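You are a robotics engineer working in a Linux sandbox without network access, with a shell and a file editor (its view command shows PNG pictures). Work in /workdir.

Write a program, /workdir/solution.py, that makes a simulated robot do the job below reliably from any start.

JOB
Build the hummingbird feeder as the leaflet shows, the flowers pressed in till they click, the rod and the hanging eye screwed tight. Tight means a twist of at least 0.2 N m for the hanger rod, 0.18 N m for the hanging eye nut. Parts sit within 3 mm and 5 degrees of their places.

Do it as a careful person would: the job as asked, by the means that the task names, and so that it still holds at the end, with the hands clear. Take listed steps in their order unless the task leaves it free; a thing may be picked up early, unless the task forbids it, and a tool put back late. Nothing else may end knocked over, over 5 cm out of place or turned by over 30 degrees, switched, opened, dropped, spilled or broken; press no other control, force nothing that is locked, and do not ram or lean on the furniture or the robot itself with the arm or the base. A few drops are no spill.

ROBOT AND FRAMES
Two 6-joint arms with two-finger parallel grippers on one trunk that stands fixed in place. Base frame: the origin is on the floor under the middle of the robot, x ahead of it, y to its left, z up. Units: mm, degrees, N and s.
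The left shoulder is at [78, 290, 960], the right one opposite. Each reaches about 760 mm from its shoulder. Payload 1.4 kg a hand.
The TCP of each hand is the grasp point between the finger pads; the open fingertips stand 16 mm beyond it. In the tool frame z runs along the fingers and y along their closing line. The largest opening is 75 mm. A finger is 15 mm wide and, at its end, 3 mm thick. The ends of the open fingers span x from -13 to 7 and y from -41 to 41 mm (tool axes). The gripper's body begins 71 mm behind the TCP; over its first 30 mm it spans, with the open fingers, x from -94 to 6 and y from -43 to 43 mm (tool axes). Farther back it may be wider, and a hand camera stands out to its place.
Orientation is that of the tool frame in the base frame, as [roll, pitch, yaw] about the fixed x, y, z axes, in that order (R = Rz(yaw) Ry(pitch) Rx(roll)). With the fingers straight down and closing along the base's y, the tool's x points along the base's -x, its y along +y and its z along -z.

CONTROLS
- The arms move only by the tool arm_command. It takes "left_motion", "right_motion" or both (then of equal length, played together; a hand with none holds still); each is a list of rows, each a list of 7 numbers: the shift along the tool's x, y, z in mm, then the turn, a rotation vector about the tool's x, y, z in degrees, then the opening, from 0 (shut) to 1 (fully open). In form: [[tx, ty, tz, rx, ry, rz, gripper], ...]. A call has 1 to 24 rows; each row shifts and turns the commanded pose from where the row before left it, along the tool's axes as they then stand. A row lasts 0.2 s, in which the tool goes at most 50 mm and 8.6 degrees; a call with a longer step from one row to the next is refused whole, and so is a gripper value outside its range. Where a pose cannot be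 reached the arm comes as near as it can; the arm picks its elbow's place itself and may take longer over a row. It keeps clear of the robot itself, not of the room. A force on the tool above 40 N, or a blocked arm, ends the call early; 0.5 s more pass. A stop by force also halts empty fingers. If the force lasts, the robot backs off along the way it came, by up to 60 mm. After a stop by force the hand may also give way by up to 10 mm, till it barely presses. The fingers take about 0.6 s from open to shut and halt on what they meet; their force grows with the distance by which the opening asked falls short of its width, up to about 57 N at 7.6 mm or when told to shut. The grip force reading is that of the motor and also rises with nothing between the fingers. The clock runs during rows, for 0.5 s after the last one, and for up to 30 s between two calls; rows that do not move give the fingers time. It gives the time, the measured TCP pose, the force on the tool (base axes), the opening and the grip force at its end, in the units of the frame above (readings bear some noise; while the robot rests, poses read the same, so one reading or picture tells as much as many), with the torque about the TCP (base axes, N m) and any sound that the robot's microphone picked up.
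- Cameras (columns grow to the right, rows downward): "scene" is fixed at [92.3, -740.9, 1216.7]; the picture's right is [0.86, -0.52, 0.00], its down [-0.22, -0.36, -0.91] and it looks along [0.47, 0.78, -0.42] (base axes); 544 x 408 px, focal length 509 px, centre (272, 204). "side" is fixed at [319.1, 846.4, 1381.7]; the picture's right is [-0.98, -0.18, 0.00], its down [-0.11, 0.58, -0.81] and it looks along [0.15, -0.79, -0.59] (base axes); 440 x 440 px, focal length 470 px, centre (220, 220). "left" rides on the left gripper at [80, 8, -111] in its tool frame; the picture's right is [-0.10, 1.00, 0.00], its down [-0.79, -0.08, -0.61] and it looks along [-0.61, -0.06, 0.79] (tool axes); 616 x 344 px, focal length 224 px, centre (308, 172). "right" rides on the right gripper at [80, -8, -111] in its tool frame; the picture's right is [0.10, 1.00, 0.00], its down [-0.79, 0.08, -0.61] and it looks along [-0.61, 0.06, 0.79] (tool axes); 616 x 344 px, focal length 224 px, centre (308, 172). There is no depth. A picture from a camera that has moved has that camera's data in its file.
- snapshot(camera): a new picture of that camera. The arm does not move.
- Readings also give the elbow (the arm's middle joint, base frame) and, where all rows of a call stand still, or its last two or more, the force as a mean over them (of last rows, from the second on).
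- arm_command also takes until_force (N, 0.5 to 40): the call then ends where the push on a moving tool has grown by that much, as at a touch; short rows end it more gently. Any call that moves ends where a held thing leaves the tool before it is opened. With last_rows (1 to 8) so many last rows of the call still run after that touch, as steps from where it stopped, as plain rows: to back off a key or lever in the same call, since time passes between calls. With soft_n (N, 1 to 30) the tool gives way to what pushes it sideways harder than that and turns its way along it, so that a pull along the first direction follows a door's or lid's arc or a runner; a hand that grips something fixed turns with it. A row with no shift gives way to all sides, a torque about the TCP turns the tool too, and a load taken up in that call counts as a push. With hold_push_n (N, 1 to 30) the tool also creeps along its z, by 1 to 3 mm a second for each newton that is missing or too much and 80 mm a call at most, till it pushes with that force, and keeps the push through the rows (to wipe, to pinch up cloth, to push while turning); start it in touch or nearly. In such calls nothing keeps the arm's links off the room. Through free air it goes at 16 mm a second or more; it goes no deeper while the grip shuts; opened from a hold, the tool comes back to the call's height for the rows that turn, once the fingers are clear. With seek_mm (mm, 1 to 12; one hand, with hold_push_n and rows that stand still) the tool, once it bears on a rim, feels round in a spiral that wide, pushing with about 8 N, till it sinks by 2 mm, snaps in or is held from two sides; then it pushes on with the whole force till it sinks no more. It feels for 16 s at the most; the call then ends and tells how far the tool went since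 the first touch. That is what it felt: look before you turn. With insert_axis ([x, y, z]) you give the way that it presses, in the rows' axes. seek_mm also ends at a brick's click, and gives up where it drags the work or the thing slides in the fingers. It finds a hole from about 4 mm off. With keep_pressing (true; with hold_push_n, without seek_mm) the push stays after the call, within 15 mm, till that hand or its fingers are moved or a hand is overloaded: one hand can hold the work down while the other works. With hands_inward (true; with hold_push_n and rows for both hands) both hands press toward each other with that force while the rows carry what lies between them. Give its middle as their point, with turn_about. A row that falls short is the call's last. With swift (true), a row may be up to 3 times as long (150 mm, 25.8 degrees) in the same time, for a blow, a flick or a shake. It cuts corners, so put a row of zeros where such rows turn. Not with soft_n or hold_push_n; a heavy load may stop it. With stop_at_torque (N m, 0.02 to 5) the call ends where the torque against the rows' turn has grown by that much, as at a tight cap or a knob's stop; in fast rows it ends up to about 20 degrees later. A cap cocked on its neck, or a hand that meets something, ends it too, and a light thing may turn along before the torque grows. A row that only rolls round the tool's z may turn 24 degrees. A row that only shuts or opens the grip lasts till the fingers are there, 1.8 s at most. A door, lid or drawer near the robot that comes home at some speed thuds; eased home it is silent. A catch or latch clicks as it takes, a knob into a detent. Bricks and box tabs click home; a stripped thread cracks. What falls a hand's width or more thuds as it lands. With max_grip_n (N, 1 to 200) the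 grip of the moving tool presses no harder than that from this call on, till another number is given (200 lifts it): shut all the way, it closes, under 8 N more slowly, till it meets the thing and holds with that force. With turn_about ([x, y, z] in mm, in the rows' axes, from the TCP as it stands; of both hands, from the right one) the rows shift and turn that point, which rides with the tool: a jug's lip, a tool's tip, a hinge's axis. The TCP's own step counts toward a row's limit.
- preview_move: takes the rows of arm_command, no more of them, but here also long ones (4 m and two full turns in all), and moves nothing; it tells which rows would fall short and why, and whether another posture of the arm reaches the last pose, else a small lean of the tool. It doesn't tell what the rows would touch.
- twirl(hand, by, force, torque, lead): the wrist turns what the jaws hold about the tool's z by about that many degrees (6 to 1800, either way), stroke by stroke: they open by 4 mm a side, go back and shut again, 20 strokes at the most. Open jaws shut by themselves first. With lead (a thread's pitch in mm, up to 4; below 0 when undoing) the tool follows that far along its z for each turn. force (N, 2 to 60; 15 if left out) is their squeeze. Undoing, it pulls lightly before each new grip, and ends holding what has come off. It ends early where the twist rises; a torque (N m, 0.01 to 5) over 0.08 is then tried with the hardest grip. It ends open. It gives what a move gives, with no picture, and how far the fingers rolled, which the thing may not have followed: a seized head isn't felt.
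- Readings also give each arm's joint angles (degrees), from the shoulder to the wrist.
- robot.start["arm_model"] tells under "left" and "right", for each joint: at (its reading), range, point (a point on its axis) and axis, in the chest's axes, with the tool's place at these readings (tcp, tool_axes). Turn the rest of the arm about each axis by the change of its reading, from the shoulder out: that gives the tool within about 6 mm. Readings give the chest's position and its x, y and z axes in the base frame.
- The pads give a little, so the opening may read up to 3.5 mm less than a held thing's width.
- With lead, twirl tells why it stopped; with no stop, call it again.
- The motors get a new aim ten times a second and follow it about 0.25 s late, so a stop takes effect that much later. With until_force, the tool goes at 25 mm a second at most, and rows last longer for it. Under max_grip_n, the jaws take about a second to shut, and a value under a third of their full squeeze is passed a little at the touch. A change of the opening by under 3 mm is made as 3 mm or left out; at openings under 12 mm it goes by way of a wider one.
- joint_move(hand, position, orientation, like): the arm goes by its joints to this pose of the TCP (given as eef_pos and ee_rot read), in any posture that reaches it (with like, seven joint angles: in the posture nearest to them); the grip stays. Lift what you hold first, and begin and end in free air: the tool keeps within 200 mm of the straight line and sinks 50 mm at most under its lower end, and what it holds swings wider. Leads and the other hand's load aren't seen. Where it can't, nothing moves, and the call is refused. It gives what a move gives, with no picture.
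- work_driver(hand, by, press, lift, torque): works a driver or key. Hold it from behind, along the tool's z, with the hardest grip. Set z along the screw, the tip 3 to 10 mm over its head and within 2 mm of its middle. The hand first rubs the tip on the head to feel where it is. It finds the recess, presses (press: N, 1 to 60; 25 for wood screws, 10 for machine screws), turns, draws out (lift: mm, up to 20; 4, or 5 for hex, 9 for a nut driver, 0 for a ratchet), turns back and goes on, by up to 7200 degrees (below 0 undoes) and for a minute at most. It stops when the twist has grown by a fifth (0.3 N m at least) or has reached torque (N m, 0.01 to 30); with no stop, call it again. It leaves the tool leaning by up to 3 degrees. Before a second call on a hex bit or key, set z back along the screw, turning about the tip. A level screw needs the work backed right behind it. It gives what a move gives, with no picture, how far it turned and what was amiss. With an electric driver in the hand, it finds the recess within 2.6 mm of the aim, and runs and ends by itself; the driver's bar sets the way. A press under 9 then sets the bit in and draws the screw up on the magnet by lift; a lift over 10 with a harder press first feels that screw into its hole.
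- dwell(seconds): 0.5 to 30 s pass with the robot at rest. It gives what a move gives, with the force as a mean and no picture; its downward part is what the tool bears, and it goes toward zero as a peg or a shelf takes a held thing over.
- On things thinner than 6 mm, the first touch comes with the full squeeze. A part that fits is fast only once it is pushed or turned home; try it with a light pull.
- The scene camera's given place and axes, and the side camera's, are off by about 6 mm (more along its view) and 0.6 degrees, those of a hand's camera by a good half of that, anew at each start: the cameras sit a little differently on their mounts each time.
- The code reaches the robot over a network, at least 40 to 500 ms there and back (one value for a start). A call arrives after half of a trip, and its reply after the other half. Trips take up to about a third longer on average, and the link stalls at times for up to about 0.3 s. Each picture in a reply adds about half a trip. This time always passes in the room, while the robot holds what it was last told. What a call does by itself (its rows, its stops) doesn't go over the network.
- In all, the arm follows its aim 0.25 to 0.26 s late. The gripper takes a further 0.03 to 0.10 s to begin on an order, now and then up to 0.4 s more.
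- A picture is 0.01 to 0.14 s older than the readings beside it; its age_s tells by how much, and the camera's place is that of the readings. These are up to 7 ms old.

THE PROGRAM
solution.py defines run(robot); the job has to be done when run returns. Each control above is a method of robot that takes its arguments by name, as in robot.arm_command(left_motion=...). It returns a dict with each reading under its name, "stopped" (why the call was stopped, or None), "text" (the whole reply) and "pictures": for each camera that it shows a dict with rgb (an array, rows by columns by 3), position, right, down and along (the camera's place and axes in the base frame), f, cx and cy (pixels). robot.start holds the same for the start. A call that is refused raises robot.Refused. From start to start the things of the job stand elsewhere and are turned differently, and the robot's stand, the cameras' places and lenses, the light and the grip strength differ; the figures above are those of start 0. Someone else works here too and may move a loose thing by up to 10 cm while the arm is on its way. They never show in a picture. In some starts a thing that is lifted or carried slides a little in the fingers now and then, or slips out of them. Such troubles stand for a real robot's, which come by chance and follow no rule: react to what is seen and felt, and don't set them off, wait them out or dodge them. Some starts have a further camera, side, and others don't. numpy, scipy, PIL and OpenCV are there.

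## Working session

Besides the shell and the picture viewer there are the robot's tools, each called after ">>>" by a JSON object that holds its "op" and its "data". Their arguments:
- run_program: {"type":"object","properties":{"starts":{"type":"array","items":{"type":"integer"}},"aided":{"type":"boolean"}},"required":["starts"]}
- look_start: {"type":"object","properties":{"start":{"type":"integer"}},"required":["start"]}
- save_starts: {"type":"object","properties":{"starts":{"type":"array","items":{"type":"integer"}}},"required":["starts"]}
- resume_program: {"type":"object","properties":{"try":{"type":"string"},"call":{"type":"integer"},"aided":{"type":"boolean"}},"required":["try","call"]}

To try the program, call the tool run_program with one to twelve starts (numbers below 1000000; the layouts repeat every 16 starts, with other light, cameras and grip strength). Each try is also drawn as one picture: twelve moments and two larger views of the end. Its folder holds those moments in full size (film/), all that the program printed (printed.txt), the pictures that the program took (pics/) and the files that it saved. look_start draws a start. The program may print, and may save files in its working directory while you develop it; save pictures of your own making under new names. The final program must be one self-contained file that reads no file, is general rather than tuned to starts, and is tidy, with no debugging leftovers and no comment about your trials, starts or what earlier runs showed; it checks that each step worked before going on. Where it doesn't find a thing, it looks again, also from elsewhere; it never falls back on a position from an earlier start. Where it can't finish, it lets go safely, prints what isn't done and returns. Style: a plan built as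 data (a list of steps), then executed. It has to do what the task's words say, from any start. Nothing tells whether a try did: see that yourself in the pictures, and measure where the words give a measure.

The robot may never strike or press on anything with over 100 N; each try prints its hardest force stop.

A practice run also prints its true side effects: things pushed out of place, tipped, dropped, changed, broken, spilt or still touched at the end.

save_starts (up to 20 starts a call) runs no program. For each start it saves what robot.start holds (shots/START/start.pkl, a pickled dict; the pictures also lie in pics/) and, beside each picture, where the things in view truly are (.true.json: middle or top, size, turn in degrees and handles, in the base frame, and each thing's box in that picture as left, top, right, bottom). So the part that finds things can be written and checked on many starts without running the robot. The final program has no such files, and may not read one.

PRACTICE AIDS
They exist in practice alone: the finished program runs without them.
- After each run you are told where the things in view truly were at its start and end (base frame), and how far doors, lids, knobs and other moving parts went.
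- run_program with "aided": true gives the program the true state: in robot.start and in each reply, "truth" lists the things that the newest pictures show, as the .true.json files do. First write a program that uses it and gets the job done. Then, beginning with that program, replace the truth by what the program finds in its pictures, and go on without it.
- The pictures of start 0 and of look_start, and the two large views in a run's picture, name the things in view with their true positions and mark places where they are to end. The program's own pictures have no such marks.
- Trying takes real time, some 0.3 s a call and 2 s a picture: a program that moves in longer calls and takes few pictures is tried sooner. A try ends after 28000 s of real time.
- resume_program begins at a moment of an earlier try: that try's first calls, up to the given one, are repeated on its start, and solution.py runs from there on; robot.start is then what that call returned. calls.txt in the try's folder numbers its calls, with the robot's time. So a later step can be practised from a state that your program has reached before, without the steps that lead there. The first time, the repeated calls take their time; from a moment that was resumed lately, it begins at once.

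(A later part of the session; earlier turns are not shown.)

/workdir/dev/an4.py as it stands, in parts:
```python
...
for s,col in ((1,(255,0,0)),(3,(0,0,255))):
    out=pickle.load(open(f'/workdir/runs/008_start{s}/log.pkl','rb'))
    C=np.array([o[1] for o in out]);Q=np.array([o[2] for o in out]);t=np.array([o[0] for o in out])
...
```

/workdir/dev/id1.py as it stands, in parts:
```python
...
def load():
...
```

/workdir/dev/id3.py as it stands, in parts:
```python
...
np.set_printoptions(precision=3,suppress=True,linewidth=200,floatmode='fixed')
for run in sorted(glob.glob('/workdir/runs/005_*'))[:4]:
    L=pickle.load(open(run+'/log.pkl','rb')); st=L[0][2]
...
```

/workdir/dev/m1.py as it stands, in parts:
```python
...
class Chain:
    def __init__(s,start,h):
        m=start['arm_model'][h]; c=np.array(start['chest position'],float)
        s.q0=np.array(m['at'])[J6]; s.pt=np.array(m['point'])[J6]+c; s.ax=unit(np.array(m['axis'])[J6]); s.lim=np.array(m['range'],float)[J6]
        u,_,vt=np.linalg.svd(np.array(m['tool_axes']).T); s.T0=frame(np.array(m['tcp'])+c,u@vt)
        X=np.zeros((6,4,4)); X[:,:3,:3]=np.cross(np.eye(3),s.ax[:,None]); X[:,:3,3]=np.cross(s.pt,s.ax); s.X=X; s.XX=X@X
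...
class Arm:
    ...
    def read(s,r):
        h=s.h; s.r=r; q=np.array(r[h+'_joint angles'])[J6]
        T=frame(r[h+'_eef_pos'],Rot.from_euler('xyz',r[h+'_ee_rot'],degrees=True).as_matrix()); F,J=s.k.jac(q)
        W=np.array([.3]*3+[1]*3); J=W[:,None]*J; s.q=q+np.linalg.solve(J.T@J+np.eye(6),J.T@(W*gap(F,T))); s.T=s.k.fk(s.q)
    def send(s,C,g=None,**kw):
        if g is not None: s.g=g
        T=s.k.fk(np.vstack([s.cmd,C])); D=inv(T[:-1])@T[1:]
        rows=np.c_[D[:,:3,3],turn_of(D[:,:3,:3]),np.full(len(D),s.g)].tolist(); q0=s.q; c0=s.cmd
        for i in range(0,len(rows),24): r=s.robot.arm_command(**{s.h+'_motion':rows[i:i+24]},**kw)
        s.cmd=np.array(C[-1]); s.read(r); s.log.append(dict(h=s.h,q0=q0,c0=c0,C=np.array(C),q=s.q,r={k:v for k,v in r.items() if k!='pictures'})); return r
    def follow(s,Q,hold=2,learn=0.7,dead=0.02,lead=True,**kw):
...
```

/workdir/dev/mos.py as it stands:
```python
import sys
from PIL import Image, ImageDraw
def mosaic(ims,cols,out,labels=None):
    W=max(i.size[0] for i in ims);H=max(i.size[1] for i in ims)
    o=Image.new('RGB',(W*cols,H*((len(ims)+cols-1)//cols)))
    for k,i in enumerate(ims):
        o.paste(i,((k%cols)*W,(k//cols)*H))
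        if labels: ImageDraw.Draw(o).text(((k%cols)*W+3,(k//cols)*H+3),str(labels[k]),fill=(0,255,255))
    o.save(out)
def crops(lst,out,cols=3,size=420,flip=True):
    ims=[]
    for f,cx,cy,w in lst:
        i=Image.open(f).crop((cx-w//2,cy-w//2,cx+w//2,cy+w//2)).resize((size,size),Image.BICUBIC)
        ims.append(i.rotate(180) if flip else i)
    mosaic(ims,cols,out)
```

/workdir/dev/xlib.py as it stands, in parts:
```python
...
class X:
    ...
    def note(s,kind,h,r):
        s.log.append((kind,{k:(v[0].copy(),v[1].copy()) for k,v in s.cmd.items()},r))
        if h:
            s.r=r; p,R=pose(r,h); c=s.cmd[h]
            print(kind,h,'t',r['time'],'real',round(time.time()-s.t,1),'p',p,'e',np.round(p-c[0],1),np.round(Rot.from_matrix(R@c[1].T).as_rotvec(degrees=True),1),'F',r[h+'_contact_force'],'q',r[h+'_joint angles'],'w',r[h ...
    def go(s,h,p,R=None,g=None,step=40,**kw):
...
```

View /tmp/c.png

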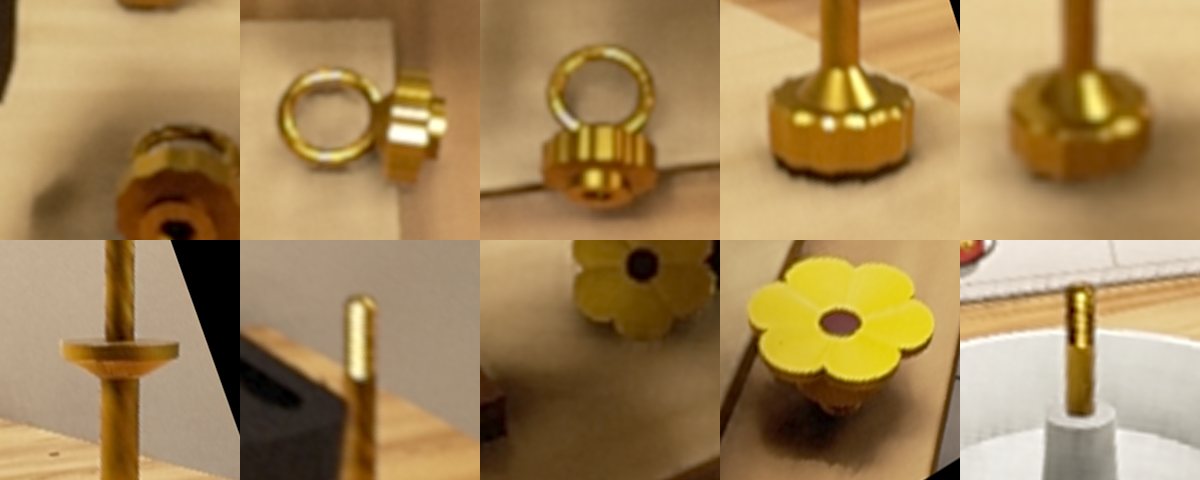

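```bash
mkdir -p /workdir/dev/src; cd /workdir/dev/src; cat > a_geometry.py <<'E'
"""Builds the hummingbird feeder.

The hand cameras find the parts by fitting their outlines. Every fit also feeds one Kalman filter that
learns where the arms, the cameras and the parts truly are. The plan at the end lists the steps.
Lengths are in mm, angles in degrees; a pose is a 4 x 4 matrix.
"""
from collections import namedtuple
from functools import cached_property

import cv2
import numpy as np
from scipy.optimize import lsq_linear
from scipy.spatial import ConvexHull
from scipy.spatial.transform import Rotation

cv2.setNumThreads(1)
UP = np.array([0.0, 0.0, 1.0])


# ---------------------------------------------------------------- geometry

def norm(v):
    return np.linalg.norm(v, axis=-1)


def unit(v):
    return v / (norm(v)[..., None] + 1e-12)


def ramp(x, low, high):
    return np.clip((x - low) / (high - low), 0, 1)


def rot(vector):
    vector = np.array(vector, float)
    return Rotation.from_rotvec(vector.reshape(-1, 3), degrees=True).as_matrix().reshape(vector.shape + (3,))


def turn_of(R):
    return Rotation.from_matrix(R.reshape(-1, 3, 3)).as_rotvec(degrees=True).reshape(R.shape[:-1])


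def nearest_rotation(columns):
    u, _, vt = np.linalg.svd(np.array(columns, float).T)
    return u @ vt


def frame(p=(0, 0, 0), R=np.eye(3)):
    p, R = np.asarray(p, float), np.asarray(R, float)
    T = np.zeros(np.broadcast_shapes(p.shape[:-1], R.shape[:-2]) + (4, 4))
    T[..., :3, :3], T[..., :3, 3], T[..., 3, 3] = R, p, 1
    return T


def spin(angle):
    return frame(R=rot(np.multiply.outer(angle, UP)))


def inv(T):
    R = T[..., :3, :3].swapaxes(-1, -2)
    return frame(-(R @ T[..., :3, 3:])[..., 0], R)


def put(T, points):
    """Points given in the frame T, in the axes that T itself is given in."""
    points = np.asarray(points, float)
    return points @ T[..., :3, :3].swapaxes(-1, -2) + (T[..., None, :3, 3] if points.ndim > 1 else T[..., :3, 3])


def gap(A, B):
    """Shift and turn from pose A to pose B."""
    return np.concatenate([B[..., :3, 3] - A[..., :3, 3], turn_of(B[..., :3, :3] @ A[..., :3, :3].swapaxes(-1, -2))], -1)


def moved(T, step):
    return frame(T[..., :3, 3] + step[..., :3], rot(step[..., 3:]) @ T[..., :3, :3])


def raised(T, height):
    return frame(np.multiply.outer(height, UP)) @ T


def lever(arm):
    """Carries a small shift and turn over to a point that lies arm further on."""
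    M = np.eye(6)
    M[:3, 3:] = np.radians(np.cross(np.eye(3), arm)).T
    return M


def angle(a, b):
    return np.degrees(np.arccos(np.clip((unit(a) * unit(b)).sum(-1), -1, 1)))


def heading(v):
    return np.degrees(np.arctan2(v[..., 1], v[..., 0]))


def around(angles):
    a = np.radians(angles)
    return np.stack([np.cos(a), np.sin(a), 0 * a], -1)


def circle(radius, centre, count):
    """Points of a level circle, with their tangents and outward directions."""
    out = around(np.arange(count) * 360 / count)
    return radius * out + centre, np.cross(UP, out), out


def line(a, b, step):
    a, b = np.array(a, float), np.array(b, float)
    count = int(norm(b - a) / step) + 1
    return a + np.outer((np.arange(count) + 0.5) / count, b - a), np.tile(unit(b - a), (count, 1))


def hidden(profile, eye, points, through=False):
    """Whether a solid turned about z lies between the eye and each point (through: anywhere on that ray)."""
    a = np.asarray(profile, float)
    dr, dz = (np.roll(a, -1, 0) - a).T
    dz = np.where(np.abs(dz) < 1e-3, 1e-3, dz)
    d = points - eye
    r0, r1 = a[:, 0] + dr / dz * (eye[2] - a[:, 1]), dr / dz * d[:, 2:]
    A = (d[:, :2] ** 2).sum(1)[:, None] - r1 ** 2
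    B = (d[:, :2] @ eye[:2])[:, None] - r0 * r1
    D = B * B - A * (eye[:2] @ eye[:2] - r0 ** 2)
    root, A = np.sqrt(np.maximum(D, 0)), np.where(np.abs(A) < 1e-9, 1e-9, A)
    end = np.inf if through else 1 - 1.5 / norm(d)[:, None]
    hit = np.zeros(len(points), bool)
    for t in ((-B - root) / A, (root - B) / A):
        along = (eye[2] + t * d[:, 2:] - a[:, 1]) / dz
        hit |= ((D > 0) & (along >= 0) & (along <= 1) & (t > 0) & (t < end)).any(1)
    return hit


class Block:
    """A convex piece of the gripper."""

    def __init__(self, *sections):
        self.corners = np.array([(x, y, z) for z, xs, ys in sections for x in xs for y in ys], float)
        self.planes = np.unique(ConvexHull(self.corners).equations.round(6), axis=0)

    def distance(self, points):
        return (points @ self.planes[:, :3].T + self.planes[:, 3]).max(-1)

    def hides(self, eye, points, margin):
        outside = self.planes[:, :3] @ eye + self.planes[:, 3] - margin
        closing = (points - eye) @ self.planes[:, :3].T
        t = -outside / np.where(np.abs(closing) < 1e-9, 1e-9, closing)
        return np.where(closing < 0, t, 0).max(1) < np.where(closing < 0, 1, np.minimum(t, 1)).min(1)
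E
cat > b_shapes.py <<'E'


# ---------------------------------------------------------------- shapes

FINGER = [Block((16, (5, -7), (0, 3)), (-25, (5, -42), (0, 11))),
          Block((-25, (5, -42), (0, 11)), (-50, (6, -92), (0, 24)), (-70, (6, -100), (0, 24)))]
PALM = [Block((-68, (6, -94), (-50, 50)), (-101, (6, -94), (-45, 45))),
        Block((-101, (-10, -95), (-36, 36)), (-270, (10, -95), (-50, 50))),
        Block((-104, (70, 104), (-26, 26)), (-118, (-10, 106), (-26, 26)), (-138, (70, 104), (-26, 26)))]
FINGER_EDGES = [([(5, 3, 15), (5, 4.5, 4), (5, 7, -10), (5, 11, -25)], (0.3, 1, 0)),
                ([(-7, 0, 14), (-19, 0, 0), (-37, 0, -20)], (-0.3, -1, 0)),
                ([(5, 0, 16), (-6, 0, 16)], (0, -1, 0.3)),
                ([(5, 0.5, 16), (5, 2.5, 16)], (1, 0, 1))]
TIP = 16.0
BOARD = 9.0
PORT_RADIUS = 44.0


def skin(profile):
    """The contour of a turned solid, whose profile runs anticlockwise in (r, z)."""
    a = np.asarray(profile, float)
    run = np.roll(a, -1, 0) - a
    normal = unit(run[:, ::-1] * (1, -1))

    def contour(eye, step):
        found = []
        for (r, z), along, n, before in zip(a, run, normal, np.roll(normal, 1, 0)):
            if r > 0.5 and before[0] * n[1] - before[1] * n[0] > 0:
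                P, T, out = circle(r, z * UP, max(10, int(6.3 * r / step)))
                sight = np.c_[((eye - P) * out).sum(1), (eye - P)[:, 2]]
                keep = (sight @ before > 0) != (sight @ n > 0)
                found.append((P[keep], T[keep], out[keep] * (before + n)[0] + UP * (before + n)[1]))
            if n[0] > 0.05 and norm(along) > 0.7 * step:
                c = (r * n[0] - n[1] * (eye[2] - z)) / (n[0] * norm(eye[:2]) + 1e-6)
                for side in (1, -1) if abs(c) < 1 else ():
                    out = around(heading(eye) + side * np.degrees(np.arccos(c)))
                    P, T = line(r * out + z * UP, (r + along[0]) * out + (z + along[1]) * UP, step)
                    found.append((P, T, np.tile(n[0] * out + n[1] * UP, (len(P), 1))))
        P, T, O = map(np.concatenate, zip(*found))
        keep = ~hidden(a, eye, P + 0.3 * O, through=True)
        return P[keep], T[keep], O[keep]
    return contour


def rim(radius, centre, hole=False, below=False):
    """A circular edge that shows from above (or from below)."""
    def contour(eye, step):
        P, T, O = circle(radius, np.array(centre, float), max(10, int(6.3 * radius / step)))
        keep = np.full(len(P), (eye[2] - centre[2]) * (-1 if below else 1) > 0.25 * norm(eye))
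        return P[keep], T[keep], O[keep] * (-1 if hole else 1)
    return contour


def wire(radius, path):
    """Both sides of a round bar along path(step)."""
    def contour(eye, step):
        P, T = path(step)[:2]
        out = unit(np.cross(T, eye - P))
        return np.r_[P + radius * out, P - radius * out], np.r_[T, T], np.r_[out, -out]
    return contour


def petals(eye, step):
    found = []
    for way in around(np.arange(6) * 60.0):
        P, T, O = circle(7.0, 9.3 * way + (0, 0, 22.8), max(14, int(50 / step)))
        P[:, 2] -= 1.6 * ((O @ eye > 0) == (eye[2] > 22))
        found.append([x[O @ way > 0.35] for x in (P, T, O)])
    return map(np.concatenate, zip(*found))


def eye_loop(step):
    P, T, _ = circle(11.0, 0, max(16, int(70 / step)))
    keep = P[:, 1] > -7
    return P[keep][:, [0, 2, 1]] + (0, 0, 26.4), T[keep][:, [0, 2, 1]]


def finger_contours(width):
    def contour(eye, step):
        found = []
        for side in (1, -1):
            for path, out in FINGER_EDGES:
                path = (np.array(path) + (0, width / 2, 0)) * (1, side, 1)
                for a, b in zip(path, path[1:]):
                    P, T = line(a, b, step / 2)
                    found.append((P, T, np.tile(np.multiply(out, (1, side, 1)), (len(P), 1))))
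        return map(np.concatenate, zip(*found))
    return [('dark', contour)]


class Shape:
    """A part in its own frame (origin under its middle, z along its axis), as measured in pictures.

    solid is its turned body, bars are (radius, path) besides, contours are (look of the edge, contour),
    symmetry is the turn about z after which it looks the same (0: any turn).
    """

    def __init__(self, colour, solid, contours, bars=(), symmetry=0):
        self.colour, self.solid, self.symmetry = colour, np.array(solid, float), symmetry
        self.contours = list(contours) + [(colour, wire(*bar)) for bar in bars]
        cloud = [circle(r, z * UP, int(1.1 * r) + 4)[0] for a, b in zip(solid, solid[1:]) for r, z in (a, *line(a, b, 7)[0])]
        self.cloud = np.concatenate(cloud + [path(5)[0] + r * way for r, path in bars for way in (UP, -UP)])
        self.radius, self.height = norm(self.cloud[:, :2]).max(), self.cloud[:, 2].max()
        self.middle, self.size = self.height / 2 * UP, np.hypot(self.radius, self.height / 2)


def make_shapes():
    basin = [(0, 0), (53.4, 0), (64.2, 33.6), (61, 33.6), (52, 3), (9, 3), (7.5, 36), (3.3, 36), (3.3, 67), (0, 68)]
    cover = [(0, 0), (67.5, 0), (67.5, 9), (12.8, 9), (12.8, 27.8), (0, 27.8)]
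    hub = [(13.6, 0), (18.6, 0), (18.6, 15.5), (13.6, 15.5)]
    flower = [(0, 0), (3.5, 0), (3.5, 11), (8, 11), (8, 21), (15, 21), (15, 23), (0, 23)]
    rod = [(0, 0.5), (14.2, 0.5), (14.2, 12), (8, 12), (3.8, 20), (3.8, 72.5), (11.7, 76.8), (11.7, 79.6), (2.8, 79.6),
           (2.7, 138), (0, 138.5)]
    roof = [(0, 0), (74.2, 0), (74.2, 2), (13.4, 24.7), (13.4, 43.2), (0, 43.2)]
    cup = [(0, 0), (23.7, 0), (26.7, 23.7), (8, 23.7), (8, 27.7), (0, 27.7)]
    nut = [(0, 0), (7.2, 0), (7.2, 4.2), (13.1, 4.2), (13.1, 11.8), (0, 11.8)]
    spokes = [(3.0, lambda step, way=way: line(22 * way + 2.4 * UP, 78 * way + 2.4 * UP, 1.5 * step))
              for way in around(45.0 + 90 * np.arange(4))]
    ports = [('lit', rim(4.1, PORT_RADIUS * way + 9 * UP, hole=True)) for way in around(90.0 * np.arange(4))]
    return {
        'basin': Shape('white', basin, [('white', rim(64.2, (0, 0, 33.6))), ('any', skin([(0, 0), (53.4, 0), (64.2, 33.6), (0, 33.6)])),
                                        ('brass', wire(3.3, lambda step: line((0, 0, 40), (0, 0, 66), step / 2)))]),
        'cover': Shape('red', cover, [('red', skin(cover)), ('any', rim(4.4, (0, 0, 27.8), hole=True))] + ports, symmetry=90),
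        'ring': Shape('green', hub, [('green', skin(hub)), ('any', rim(13.4, (0, 0, 15.5), hole=True))],
                      spokes + [(3.3, lambda step: circle(84.7, 2.8 * UP, int(350 / step)))], symmetry=90),
        'flower': Shape('yellow', flower, [('yellow', petals), ('yellow', rim(3.5, (0, 0, 21.6), hole=True))], symmetry=60),
        'rod': Shape('brass', rod, [('brass', skin(rod))]),
        'roof': Shape('red', roof, [('red', skin(roof)), ('any', rim(3.2, (0, 0, 43.2), hole=True))]),
        'cup': Shape('green', cup, [('green', skin(cup)), ('any', rim(23.7, (0, 0, 23.7), hole=True)),
                                    ('any', rim(8, (0, 0, 27.7))), ('any', rim(3.3, (0, 0, 27.7), hole=True))]),
        'nut': Shape('brass', nut, [('brass', skin(nut))], [(1.7, eye_loop)], symmetry=180),
    }


SHAPES = make_shapes()
E
cat > c_pictures.py <<'E'


# ---------------------------------------------------------------- pictures

def colour_match(colour, rgb):
    """How much each pixel looks like the named colour, from 0 to 1."""
    r, g, b = rgb[..., 0], rgb[..., 1], rgb[..., 2]
    total, hue = r + g + b + 30, (g - b) / (np.maximum(r - b, 0) + 6)
    if colour == 'red':
        return ramp(hue, 0.36, 0.2) * ramp(r - g, 18, 36)
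    if colour == 'green':
        return ramp((g - r) / total, 0, 0.06)
    if colour == 'yellow':
        return ramp((g - b) / (r + 10), 0.42, 0.55) * ramp(hue, 0.62, 0.74) * ramp((g - r) / total, 0.05, 0.02)
    if colour == 'white':
        return ramp(b / (np.maximum(r, g) + 5), 0.62, 0.76) * ramp(total, 150, 260)
    return ramp((0.42 * r - 10 - b) / (r + 20), 0, 0.14) * ramp(hue, 0.2, 0.33)


def edge_match(look, inside, outside):
    """How much the colours on the two sides look like such an edge, from 0 to 1."""
    if look in ('dark', 'lit'):
        brighter = np.log((outside.sum(-1) + 40) / (inside.sum(-1) + 40))
        return ramp(brighter, 0.1, 0.6) if look == 'dark' else ramp(-brighter, 0.03, 0.25)
    contrast = ramp(norm(inside - outside), 8, 45)
    if look == 'any':
        return 0.7 * contrast
    ends = np.maximum(colour_match(look, inside) - colour_match(look, outside), 0)
    return contrast * (0.3 + 0.7 * ends) if look == 'brass' else ends


Outline = namedtuple('Outline', 'points tangents outward looks')


class Picture:
    """One picture of a hand's camera. Points are given in the camera's axes."""

    def __init__(self, camera, data):
        self.camera, self.rgb, self.f = camera, data['rgb'].astype(np.float32), data['f']
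        self.centre, self.size = np.array([data['cx'], data['cy']]) - 0.5, np.array(self.rgb.shape[1::-1])

    @cached_property
    def smooth(self):
        return cv2.GaussianBlur(self.rgb, (0, 0), 0.7)

    def pixel(self, points):
        return self.centre + self.f * points[..., :2] / np.maximum(points[..., 2:], 1)

    def ray(self, pixel):
        return unit(np.append((pixel - self.centre) / self.f, 1))

    def within(self, points, border=4):
        pixel = self.pixel(points)
        return (points[..., 2] > 20) & ((pixel > border) & (pixel < self.size - 1 - border)).all(-1)

    def sample(self, pixel, exact=False):
        image, how = (self.rgb, cv2.INTER_CUBIC) if exact else (self.smooth, cv2.INTER_LINEAR)
        return np.maximum(cv2.remap(image, pixel.astype(np.float32), None, how, borderMode=cv2.BORDER_REPLICATE), 0)

    def normals(self, C, outline):
        points = put(C, outline.points)
        pixel = self.pixel(points)
        along, out = (self.pixel(points + 0.1 * way @ C[:3, :3].T) - pixel for way in (outline.tangents, outline.outward))
        normal = unit(along[:, ::-1] * (-1, 1))
        return points, pixel, normal * np.sign((out * normal).sum(1))[:, None]

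    def scores(self, C, outline, shifts, spread):
        """How well the outline, at pose C and moved by each of the shifts, lies on edges."""
        points, _, normal = self.normals(C, outline)
        points = points + shifts[:, None]
        pixel, seen = self.pixel(points), self.within(points)
        inside, outside = self.sample(pixel - spread * normal), self.sample(pixel + spread * normal)
        total = sum((edge_match(look, inside[:, k], outside[:, k]) * seen[:, k]).sum(1)
                    for look in set(outline.looks) for k in [outline.looks == look])
        return total / np.maximum(seen.sum(1), 0.6 * len(normal))

    def edges(self, pixel, normal, looks, reach):
        """Along each normal, the offset of the best edge within reach (pixels) and how good it is."""
        offsets = np.arange(-reach - 2, reach + 2.1, 0.5)
        strip, beside = pixel[:, None] + offsets[:, None] * normal[:, None], 0.7 * normal[:, None, ::-1] * (-1, 1)
        rgb = (self.sample(strip + beside, True) + self.sample(strip - beside, True)) / 2
        slope = norm(rgb[:, 2:] - rgb[:, :-2])
        before, at, after = slope[:, 2:-4], slope[:, 3:-3], slope[:, 4:-2]
        match = np.zeros(at.shape)
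        for look in set(looks):
            k = looks == look
            match[k] = edge_match(look, rgb[k, 1:-7], rgb[k, 7:-1])
        match *= (at >= before) & (at > after)
        best = np.arange(len(at)), (match * at / (at + 20) * np.exp(-0.5 * (offsets[4:-4] / reach) ** 2)).argmax(1)
        a, b, c = before[best], at[best], after[best]
        return offsets[4:-4][best[1]] + np.clip(0.25 * (a - c) / np.minimum(a - 2 * b + c, -1e-6), -0.5, 0.5), match[best]

    def blobs(self, colour):
        """Middle pixel and area of each patch of a colour."""
        mask = (colour_match(colour, self.smooth) > 0.5).astype(np.uint8)
        _, _, stats, middles = cv2.connectedComponentsWithStats(cv2.morphologyEx(mask, cv2.MORPH_CLOSE, np.ones((3, 3))))
        return [(middle, stat[4]) for middle, stat in zip(middles[1:], stats[1:]) if stat[4] > 8]
E
cat > d_world.py <<'E'


# ---------------------------------------------------------------- what is where

Fit = namedtuple('Fit', 'state rows misses quality count')


class Body:
    """A camera or a part: an uncertain pose in the frame of its parent (None: the room)."""

    def __init__(self, world, parent, base, doubt, kind=None):
        self.world, self.parent, self.base, self.kind = world, parent, base, kind
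        self.at, self.shape = world.unknowns(doubt), SHAPES.get(kind)
        self.known = self.fitted = self.level = False

    @property
    def local(self):
        return moved(self.base, self.world.state[self.at])

    @property
    def pose(self):
        return self.parent.pose @ self.local if self.parent else self.local

    @property
    def place(self):
        return self.pose[:3, 3]

    def jacobian(self):
        above = self.parent.pose if self.parent else np.eye(4)
        J = lever(self.place - above[:3, 3]) @ self.parent.jacobian() if self.parent else np.zeros((6, len(self.world.state)))
        J[:, self.at] += np.kron(np.eye(2), above[:3, :3])
        return J

    def put_at(self, local, doubt=None):
        self.base, self.world.state[self.at] = local, 0
        if doubt is not None:
            self.world.spread[self.at] = self.world.spread[:, self.at] = 0
            self.loosen(doubt)

    def loosen(self, doubt):
        self.world.spread[self.at, self.at] += np.square(doubt)

    def hand_to(self, parent):
        """From now on it moves with another parent."""
        pose, J = self.pose, self.jacobian()
        self.parent = parent
        self.put_at(inv(parent.pose) @ pose if parent else pose)
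        now = self.jacobian()
        own, now[:, self.at] = now[:, self.at].copy(), 0
        F = np.eye(len(self.world.state))
        F[self.at] = own.T @ (J - now)
        self.world.spread = F @ self.world.spread @ F.T


class World:
    """A Kalman filter over the errors of the arms, the mounts of the cameras and the poses of the parts."""

    def __init__(self):
        self.state, self.spread, self.arms, self.parts = np.zeros(0), np.zeros((0, 0)), [], {}
        self.table = self.unknowns([12.0], [735.0])

    def unknowns(self, doubt, guess=0.0):
        at = len(self.state) + np.arange(len(doubt))
        self.state, self.spread = np.r_[self.state, guess + np.zeros(len(at))], np.pad(self.spread, (0, len(at)))
        self.spread[at, at] = np.square(doubt)
        return at

    @property
    def board(self):
        return self.state[self.table[0]] + BOARD

    def things(self):
        return [part for part in self.parts.values() if part.known]

    def gain(self, rows, spread):
        return np.linalg.solve(rows @ spread @ rows.T + np.eye(len(rows)), rows @ spread).T

    def learn(self, rows, misses):
        """Takes in that rows times the change of the state should be misses, give or take 1."""
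        K = self.gain(rows, self.spread)
        self.state = self.state + K @ misses
        self.spread = self.spread - K @ rows @ self.spread
        self.spread = (self.spread + self.spread.T) / 2

    def surprise(self, rows, misses):
        return misses @ np.linalg.solve(rows @ self.spread @ rows.T + np.eye(len(rows)), misses)

    def seen_from(self, camera, body):
        """The body's pose in the camera's axes, and how that changes with the state."""
        eye, pose = camera.pose, body.pose
        G = body.jacobian() - lever(pose[:3, 3] - eye[:3, 3]) @ camera.jacobian()
        return inv(eye) @ pose, np.kron(np.eye(2), eye[:3, :3].T) @ G

    def in_sight(self, eye, points, skip=None):
        """Which of the points no gripper and no other part hides from the eye."""
        clear = np.ones(len(points), bool)
        for arm in self.arms if not isinstance(skip, Arm) else ():
            for pose, block in arm.blocks():
                back = inv(pose)
                clear &= ~block.hides(put(back, eye), put(back, points), 1.2)
        sight = unit(points - eye)
        for part in self.things():
            pose = part.pose
            if part is not skip and norm(np.cross(put(pose, part.shape.middle) - eye, sight)).min() < part.shape.size:
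                back = inv(pose)
                clear &= ~hidden(part.shape.solid, put(back, eye), put(back, points))
        return clear

    def outline(self, picture, body, step):
        """The body's contours that the picture should show, a point every step pixels."""
        eye, pose = picture.camera.pose, body.pose
        local = put(inv(pose), eye[:3, 3])
        contours = finger_contours(body.width) if isinstance(body, Arm) else body.shape.contours
        found = [(*contour(local, step * norm(local) / picture.f), look) for look, contour in contours]
        P, T, O = (np.concatenate([piece[i] for piece in found]) for i in range(3))
        looks = np.concatenate([np.full(len(piece[0]), piece[3]) for piece in found])
        keep = picture.within(put(inv(eye) @ pose, P))
        if keep.any():
            keep &= self.in_sight(eye[:3, 3], put(pose, P + 0.5 * O), body)
            if not isinstance(body, Arm):
                keep &= ~hidden(body.shape.solid, local, P + 0.8 * O + 1.5 * unit(local - P))
        return Outline(P[keep], T[keep], O[keep], looks[keep]), keep.mean()

    def search(self, picture, body, spread):
        """Moves the state to where the outline lies best on edges, over the range that the spread allows."""
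        C, G = self.seen_from(picture.camera, body)
        outline, _ = self.outline(picture, body, 4)
        if len(outline.points) < 6:
            return
        middle = outline.points.mean(0)
        p = put(C, middle)
        J = picture.f / p[2] * np.c_[np.eye(2), -p[:2] / p[2]]
        carry = (lever(p - C[:3, 3]) @ G)[:3]
        S = J @ carry @ spread @ carry.T @ J.T
        reach = np.clip(2.5 * np.sqrt(np.diag(S)), 1, 70)
        stride = max(1.0, np.sqrt(reach.prod()) / 14)
        grid = np.stack(np.meshgrid(*(np.arange(-(r // stride), r // stride + 1) * stride for r in reach)), -1).reshape(-1, 2)
        K = spread @ carry.T @ J.T @ np.linalg.inv(S + 1e-6 * np.eye(2))
        thinned = Outline(*(x[::len(outline.points) // 70 + 1] for x in outline))
        score = picture.scores(C, thinned, grid @ (carry @ K).T, max(1.4, 0.7 * stride))
        self.state = self.state + K @ grid[(score * (1 - 0.1 * norm(grid / reach) ** 2)).argmax()]

    def refine(self, picture, body, start, spread, reaches):
        """Draws the outline onto the edges near it; start and spread tell what was believed before."""
        for i, reach in enumerate(reaches):
            if i == 0 or reach != reaches[i - 1]:
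                outline, _ = self.outline(picture, body, 3.5 if reach > 2 else 2.5)
            if len(outline.points) < 8:
                return None
            C, G = self.seen_from(picture.camera, body)
            P, pixel, normal = picture.normals(C, outline)
            offset, match = picture.edges(pixel, normal, outline.looks, reach)
            pull = picture.f / P[:, 2:] * np.c_[normal, -(normal * P[:, :2]).sum(1) / P[:, 2]]
            J = np.c_[pull, np.radians(np.cross(P - C[:3, 3], pull)), np.ones(len(P))]
            sure, left = min(1, 30 / (match.sum() + 1e-6)) / (0.15 * reach) ** 2, offset
            for _ in range(3):
                weight = match * sure / (1 + (left / (0.3 * reach)) ** 2)
                H, g = J.T @ (weight[:, None] * J), J.T @ (weight * offset)
                H[6, 6] += 1 / 0.25 ** 2
                values, vectors = np.linalg.eigh(H[:6, :6] - np.outer(H[:6, 6], H[6, :6]) / H[6, 6])
                values = np.sqrt(np.maximum(values, 1e-9))
                rows = (vectors * values).T @ G
                misses = vectors.T @ (g[:6] - H[:6, 6] * g[6] / H[6, 6]) / values + rows @ (self.state - start)
                state = start + self.gain(rows, spread) @ misses
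                left = offset - J[:, :6] @ G @ (state - self.state)
            self.state = state
        good = match * (np.abs(left) < 1.0)
        return Fit(state, rows, misses, good.mean(), good.sum())

    def turn_to_fit(self, picture, part):
        """Turns a part about its axis to where its outline fits best."""
        local, scores = part.local, []
        turns = np.arange(-0.5, 0.5, 1 / 18) * part.shape.symmetry
        for turn in turns:
            part.put_at(local @ spin(turn))
            outline, _ = self.outline(picture, part, 3)
            C = inv(picture.camera.pose) @ part.pose
            scores.append(picture.scores(C, outline, np.zeros((1, 3)), 1.3)[0] if len(outline.points) else 0)
        part.put_at(local @ spin(turns[np.argmax(scores)]))

    def track(self, picture, body, slack=2.0, least=0.35):
        """Measures a body near where it is believed to be, allowing that it has moved by slack."""
        if self.outline(picture, body, 8)[1] < 0.2:
            return None
        start, spread = self.state.copy(), self.spread.copy()
        give = np.zeros(len(start))
        if not isinstance(body, Arm):
            loose = body.parent if body.fitted else body
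            give[loose.at] = np.square(slack * np.array([1, 1, 0.15, 0.1, 0.1, 1] if loose.parent is None else [1] * 6))
        self.search(picture, body, spread + np.diag(give))
        fit = self.refine(picture, body, start, spread + np.diag(give), (4, 4, 2, 2))
        self.state = start
        if fit is None or fit.quality < least or fit.count < 6:
            return None
        if self.surprise(fit.rows, fit.misses) > 16:
            self.spread = spread + np.diag(give)
            if self.surprise(fit.rows, fit.misses) > 40:
                self.spread = spread
                return None
        self.learn(fit.rows, fit.misses)
        return fit
E
cat > e_arm.py <<'E'


# ---------------------------------------------------------------- arms

JOINTS = [0, 1, 3, 4, 5, 6]


def read_pose(reading, side):
    return frame(reading[side + '_eef_pos'], Rotation.from_euler('xyz', reading[side + '_ee_rot'], degrees=True).as_matrix())


class Chain:
    """An arm as its motors know it. Takes one set of joint angles or many."""

    def __init__(self, start, side):
        model, chest = start['arm_model'][side], np.array(start['chest position'], float)
        self.zero, self.limits = np.array(model['at'])[JOINTS], np.array(model['range'], float)[JOINTS].T
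        self.points, self.axes = np.array(model['point'])[JOINTS] + chest, unit(np.array(model['axis'])[JOINTS])
        self.tool = frame(model['tcp'] + chest, nearest_rotation(model['tool_axes']))
        self.twists = np.zeros((6, 4, 4))
        self.twists[:, :3, :3] = np.cross(np.eye(3), self.axes[:, None])
        self.twists[:, :3, 3] = np.cross(self.points, self.axes)

    def links(self, q):
        """The tool's pose, and a point and the axis of each joint."""
        a = np.radians(q - self.zero)[..., None, None]
        E = np.eye(4) + np.sin(a) * self.twists + (1 - np.cos(a)) * (self.twists @ self.twists)
        for i in range(1, 6):
            E[..., i, :, :] = E[..., i - 1, :, :] @ E[..., i, :, :]
        R = E[..., :3, :3]
        return E[..., 5, :, :] @ self.tool, (R @ self.points[..., None])[..., 0] + E[..., :3, 3], (R @ self.axes[..., None])[..., 0]

    def jacobian(self, q):
        T, points, axes = self.links(q)
        return T, np.concatenate([np.radians(np.cross(axes, T[..., None, :3, 3] - points)), axes], -1).swapaxes(-1, -2)

    def loads(self, q):
        """How hard the gripper's weight pulls on each joint."""
        T, points, axes = self.links(q)
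        return (np.cross(put(T, (-40, 0, -80))[..., None, :] - points, -UP) * axes).sum(-1) / 160

    def solve(self, T, q):
        """Joint angles near q for the pose, and by how much they miss it."""
        q = np.broadcast_to(q, T.shape[:-2] + (6,))
        for _ in range(14):
            F, J = self.jacobian(q)
            miss = gap(F, T)
            if np.abs(miss).max() < 2e-3:
                break
            Jt = J.swapaxes(-1, -2)
            step = np.linalg.solve(Jt @ J + 1e-3 * np.eye(6), Jt @ miss[..., None])[..., 0]
            q = q + step * np.minimum(1, 35 / (np.abs(step).max(-1, keepdims=True) + 1e-9))
            q = np.clip(q, self.limits[0] - 12, self.limits[1] + 12)
        return q, np.abs(miss).max(-1)


class Arm:
    """An arm as it truly stands: its joints are offset, have play and bend under the gripper's weight."""
    PLAY = np.array([0.12, 0.06, 0.06, 0.08, 0.1, 0.15])

    def __init__(self, world, start, side):
        self.world, self.side, self.chain = world, side, Chain(start, side)
        self.offset = world.unknowns([1.0, 1.0, 1.0, 1.8, 1.8, 4.0])
        self.play = world.unknowns(self.PLAY)
        self.bend = world.unknowns([0, 0.12, 0.12, 0.3, 0.4, 0], np.array([0, 0.05, 0.08, 0.7, 0.5, 0]))
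        self.shoulder = Body(world, None, frame(self.chain.points[0]), [2, 2, 2, 0.6, 0.6, 0])
        picture = start['pictures'][side]
        eye = frame(picture['position'], nearest_rotation([picture['right'], picture['down'], picture['along']]))
        self.camera = Body(world, self, inv(read_pose(start, side)) @ eye, [3, 3, 3, 0.35, 0.35, 0.35])
        self.q = self.chain.zero
        self.read(start)
        world.arms.append(self)

    def read(self, reading):
        """Takes in a reading; the tool's pose in it is finer than its joint angles."""
        q = np.array(reading[self.side + '_joint angles'])[JOINTS]
        T, J = self.chain.jacobian(q)
        weight = np.array([0.3, 0.3, 0.3, 1, 1, 1])
        J = weight[:, None] * J
        q = q + np.linalg.solve(J.T @ J + np.eye(6), J.T @ (weight * gap(T, read_pose(reading, self.side))))
        travel, world = np.abs(q - self.q), self.world
        kept = np.ones(len(world.state))
        kept[self.play] = np.exp(-np.maximum(travel - 0.04, 0) / 1.0)
        world.state, world.spread = world.state * kept, world.spread * np.outer(kept, kept)
        world.spread[self.play, self.play] += self.PLAY ** 2 * (1 - kept[self.play] ** 2)
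        world.spread[self.offset, self.offset] += 4e-5 * travel
        self.q, self.load, self.width, self.memo = q, self.chain.loads(q), reading[self.side + '_grip_width'], None

    def errors(self, load):
        state = self.world.state
        return state[self.offset] + state[self.play] + state[self.bend] * load

    @property
    def mount(self):
        return self.shoulder.local @ inv(self.shoulder.base)

    def pose_at(self, q):
        return self.mount @ self.chain.links(q + self.errors(self.chain.loads(q)))[0]

    def kinematics(self):
        key = self.world.state[self.offset[0]:self.shoulder.at[-1] + 1].tobytes()
        if self.memo is None or self.memo[0] != key:
            T, J = self.chain.jacobian(self.q + self.errors(self.load))
            self.memo = key, self.mount @ T, J
        return self.memo[1:]

    @property
    def pose(self):
        return self.kinematics()[0]

    def jacobian(self):
        T, by_joint = self.kinematics()
        J = lever(T[:3, 3] - self.shoulder.place) @ self.shoulder.jacobian()
        J[:, self.offset] = J[:, self.play] = by_joint
        J[:, self.bend] = by_joint * self.load
        return J

    def solve(self, T, near=None):
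        """Joint readings that put the tool truly at T, and how far they stay from the joints' ends."""
        q, miss = self.chain.solve(inv(self.mount) @ T, self.q if near is None else near)
        q = q - self.errors(self.chain.loads(q - self.errors(0)))
        room = np.minimum(q - self.chain.limits[0], self.chain.limits[1] - q).min(-1)
        return q, np.where(miss < 0.1, room, -99.0)

    def blocks(self, pose=None, width=None):
        pose, width = self.pose if pose is None else pose, self.width if width is None else width
        jaws = [pose @ frame((0, side * width / 2, 0), np.diag([1.0, side, 1.0])) for side in (1, -1)]
        return [(jaw, block) for jaw in jaws for block in FINGER] + [(pose, block) for block in PALM]
E
cd ..; cat > core.py <<'E'
import glob,os
_d=os.path.dirname(os.path.abspath(__file__))
for _f in sorted(glob.glob(_d+'/src/[a-y]_*.py')): exec(compile(open(_f).read(),_f,'exec'))
import pickle,time,json,sys
np.set_printoptions(precision=2,suppress=True,linewidth=200)
E
cat > fing.py <<'E'
import core
from core import *
from scipy.optimize import least_squares
data=[]
for run in sorted(glob.glob('/workdir/runs/005_*')):
    L=pickle.load(open(run+'/log.pkl','rb')); st=L[0][2]
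    for h in ('left','right'):
        w=World(); a=Arm(w,st,h); pics=[]; last=st
        for k,Q,r in L:
            if k=='play': last=r
            elif h in r['pictures'] and last[h+'_grip_width']>20: pics.append((Picture(a.camera,r['pictures'][h]),last[h+'_grip_width']))
        data.append((w,a,pics))
E0=[(np.array(p,float),o) for p,o in FINGER_EDGES]; v0=np.concatenate([p.ravel() for p,o in E0]); v=v0.copy()
def setv(v):
    k=0
    for i,(p,o) in enumerate(E0): FINGER_EDGES[i]=(v[k:k+p.size].reshape(p.shape),o); k+=p.size
def cont(width):
    found=[]
    for side in (1,-1):
        for path,out in FINGER_EDGES:
            path=(np.array(path)+(0,width/2,0))*(1,side,1)
            for a,b in zip(path,path[1:]):
                u=np.array([.2,.5,.8])[:,None]; found.append((a+u*(b-a),np.tile(unit(b-a),(3,1)),np.tile(np.multiply(out,(1,side,1)),(3,1))))
    P,T,O=map(np.concatenate,zip(*found)); return Outline(P,T,O,np.full(len(P),'dark'))
for w,a,pics in data:
    for pic,wd in pics[1:3]: a.width=wd; w.track(pic,a,least=.1)
M=np.array([w.state[a.camera.at] for w,a,_ in data])
for it,reach in enumerate((4,3,3,2,2)):
    setv(v); obs=[]
    for i,(w,a,pics) in enumerate(data):
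        for pic,wd in pics:
            o=cont(wd); P,px,n=pic.normals(inv(moved(a.camera.base,M[i])),o); off,m=pic.edges(px,n,o.looks,reach); obs.append((i,pic,wd,n,(n*px).sum(1)+off,m))
    def f(x):
        setv(x[:len(v)]); M=x[len(v):].reshape(-1,6); C=[inv(moved(d[1].camera.base,m)) for d,m in zip(data,M)]; base=cont(0).points; sd=np.repeat([1,-1],len(base)//2)[:,None]*[0,.5,0]
        return np.concatenate([m*((pic.pixel(put(C[i],base+sd*wd))*n).sum(1)-e)/.3 for i,pic,wd,n,e,m in obs]+[(x[:len(v)]-v0)/np.tile([1,1,1],len(v)//3),(M/[3,3,3,.35,.35,.35]).ravel()])
    s=least_squares(f,np.r_[v,M.ravel()],loss='soft_l1',max_nfev=6); v=s.x[:len(v)]; M=s.x[len(v):].reshape(-1,6)
    r=s.fun[:-len(s.x)].reshape(len(obs),-1)*.3; print(it,r.std(),np.mean([o[5] for o in obs]))
setv(v); print([p.round(1).tolist() for p,o in FINGER_EDGES]); print(M.mean(0),M.std(0)); print(r.mean(0)); print(r.std(0)); print(np.mean([o[5] for o in obs],0))
ims=[]
from mos import *
for i,pic,wd,n,e,m in obs[1:60:15]:
    px=pic.pixel(put(inv(moved(data[i][1].camera.base,M[i])),cont(wd).points)); c=px[:len(px)//2].mean(0).astype(int)-[35,35]
    im=cv2.resize((255*(pic.rgb[c[1]:c[1]+80,c[0]:c[0]+80]/255)**.6).astype(np.uint8),None,fx=4,fy=4,interpolation=cv2.INTER_CUBIC)
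    for p in px: cv2.circle(im,tuple(((p-c+.5)*4).astype(int).tolist()),1,(0,255,255),-1)
    ims.append(Image.fromarray(im))
mosaic(ims,4,'/tmp/c.png')
E
rm -f /tmp/c.png; time python3 fing.py
```

```text
0 0.49590218462894337 0.9237505808029146
1 0.4863201595147287 0.9408507048196736
2 0.45471790493895137 0.9550174272131352
3 0.27940013160316096 0.9453798838314555
4 0.2516055825704665 0.9490016709968803
[[[5.1, 2.9, 15.0], [4.9, 4.8, 4.1], [4.6, 7.6, -11.1], [5.1, 12.4, -24.6]], [[-7.3, 0.1, 14.3], [-19.9, 0.2, 0.9], [-37.8, 1.3, -19.2]], [[5.0, 0.3, 16.1], [-6.0, 0.3, 16.3]], [[4.7, 0.5, 15.8], [5.1, 2.5, 15.9]]]
[-3.52 -0.19 -0.75 -0.01  1.01  0.06] [2.59 1.7  3.05 0.33 0.31 0.24]
[-0.03  0.    0.   -0.05 -0.04 -0.07 -0.05 -0.03 -0.03 -0.03 -0.01 -0.02  0.01 -0.02 -0.05 -0.03 -0.01 -0.02  0.03 -0.03  0.01 -0.03  0.01  0.04  0.01 -0.    0.    0.05  0.02 -0.    0.08 -0.01 -0.05
  0.06 -0.    0.01  0.03 -0.04  0.02 -0.   -0.03 -0.03]
[0.19 0.29 0.3  0.19 0.26 0.25 0.37 0.31 0.34 0.18 0.16 0.25 0.23 0.25 0.38 0.29 0.25 0.22 0.23 0.27 0.2  0.29 0.15 0.12 0.15 0.12 0.15 0.14 0.18 0.17 0.22 0.29 0.24 0.17 0.18 0.23 0.22 0.31 0.28
 0.36 0.31 0.37]
[1.   1.   1.   0.99 1.   0.97 0.94 0.91 0.91 0.92 0.91 0.9  0.9  0.91 0.97 0.98 0.97 0.95 0.97 0.98 0.98 0.97 0.94 0.91 0.93 0.94 0.95 0.95 0.95 0.94 0.93 0.94 0.94 0.94 0.93 0.94 0.96 0.93 0.92
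 0.97 0.95 0.97]
real	0m12.345s
user	0m11.770s
sys	0m2.853s
```

View /tmp/c.png

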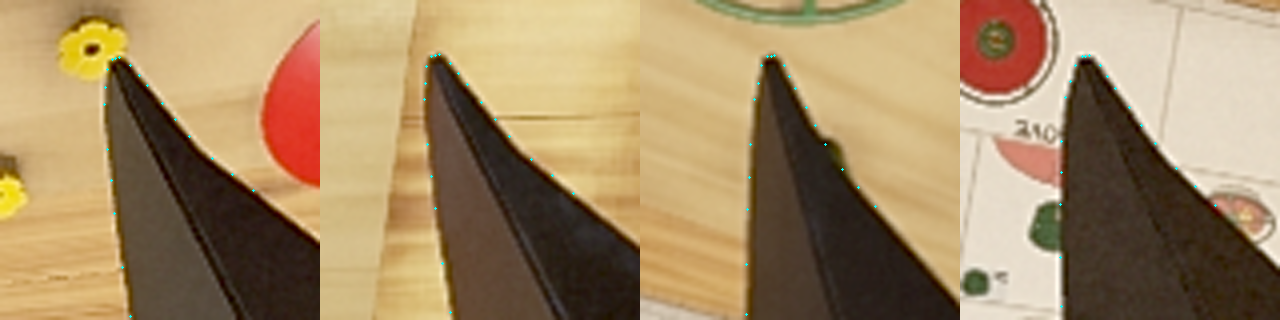

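```bash
cd /workdir/dev; python3 - <<'E'
import re
s=open('fing.py').read()
s=s.replace("(M/[3,3,3,.35,.35,.35]).ravel()])","(M/[3,3,3,.35,.35,.35]).ravel(),np.tile(M.mean(0)/[.6,.6,.6,.06,.06,.06],6)])").replace("s.fun[:-len(s.x)]","s.fun[:-len(s.x)-36]").replace("/np.tile([1,1,1],len(v)//3)","/np.tile([2,1,1],len(v)//3)").replace("(4,3,3,2,2)","(4,3,3,2,2,2,2,2)")
open('fing.py','w').write(s)
E
python3 fing.py | sed -n 8,10p
```

```text
7 0.26349758148016394 0.9528985678927884
[[[6.3, 2.8, 14.9], [6.4, 4.7, 4.0], [6.5, 7.5, -12.0], [6.9, 12.4, -24.6]], [[-6.1, 0.2, 13.8], [-17.6, 0.2, 0.5], [-36.4, 1.4, -20.1]], [[5.1, 0.3, 15.6], [-6.0, 0.3, 15.6]], [[5.8, 0.3, 15.0], [6.5, 2.2, 15.1]]]
[-0.14 -0.25  0.17 -0.05 -0.    0.05] [2.82 1.8  2.92 0.2  0.19 0.31]
```

```bash
cd /workdir/dev; python3 - <<'E'
s=open('src/b_shapes.py').read()
a=s.index("FINGER_EDGES = "); b=s.index("TIP = ")
s=s[:a]+'''FINGER_EDGES = [([(6.3, 2.8, 14.9), (6.4, 4.7, 4), (6.5, 7.5, -12), (6.9, 12.4, -24.6)], (0.3, 1, 0)),
                ([(-6.1, 0.2, 13.8), (-17.6, 0.2, 0.5), (-36.4, 1.4, -20.1)], (-0.3, -1, 0)),
                ([(5.1, 0.3, 15.6), (-6, 0.3, 15.6)], (0, -1, 0.3)),
                ([(5.8, 0.3, 15), (6.5, 2.2, 15.1)], (1, 0, 1))]
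'''+s[b:]
s=s.replace("""FINGER = [Block((16, (5, -7), (0, 3)), (-25, (5, -42), (0, 11))),
          Block((-25, (5, -42), (0, 11)), (-50, (6, -92), (0, 24)), (-70, (6, -100), (0, 24)))]""","""FINGER = [Block((16, (6.4, -5.5), (0, 2.7)), (-12, (6.5, -29.5), (0, 7.5))),
          Block((-12, (6.5, -29.5), (0, 7.5)), (-32, (7, -50), (0, 16))),
          Block((-32, (7, -50), (0, 16)), (-50, (7, -92), (0, 25)), (-70, (7, -100), (0, 25)))]""")
open('src/b_shapes.py','w').write(s)
E
cat > /tmp/a.py <<'E'
from core import *
from mos import *
ims=[]
for s in (1,2,3,5,6,7,10,11,12,15):
    L=pickle.load(open(f'/workdir/runs/005_start{s}/log.pkl','rb')); P=[r['pictures']['right'] for k,Q,r in L if k!='play' and 'right' in r['pictures']]
    p=Picture(None,P[1]); m=colour_match('brass',p.smooth)[:220,100:540]; a=p.rgb[:220,100:540]
    o=a.copy(); o[m>.5]=(255,0,255); ims.append(Image.fromarray(o.astype(np.uint8)))
mosaic(ims[:9],3,'/tmp/c.png')
E
rm -f /tmp/c.png; python3 - < /tmp/a.py
```

```text
(no output)
```

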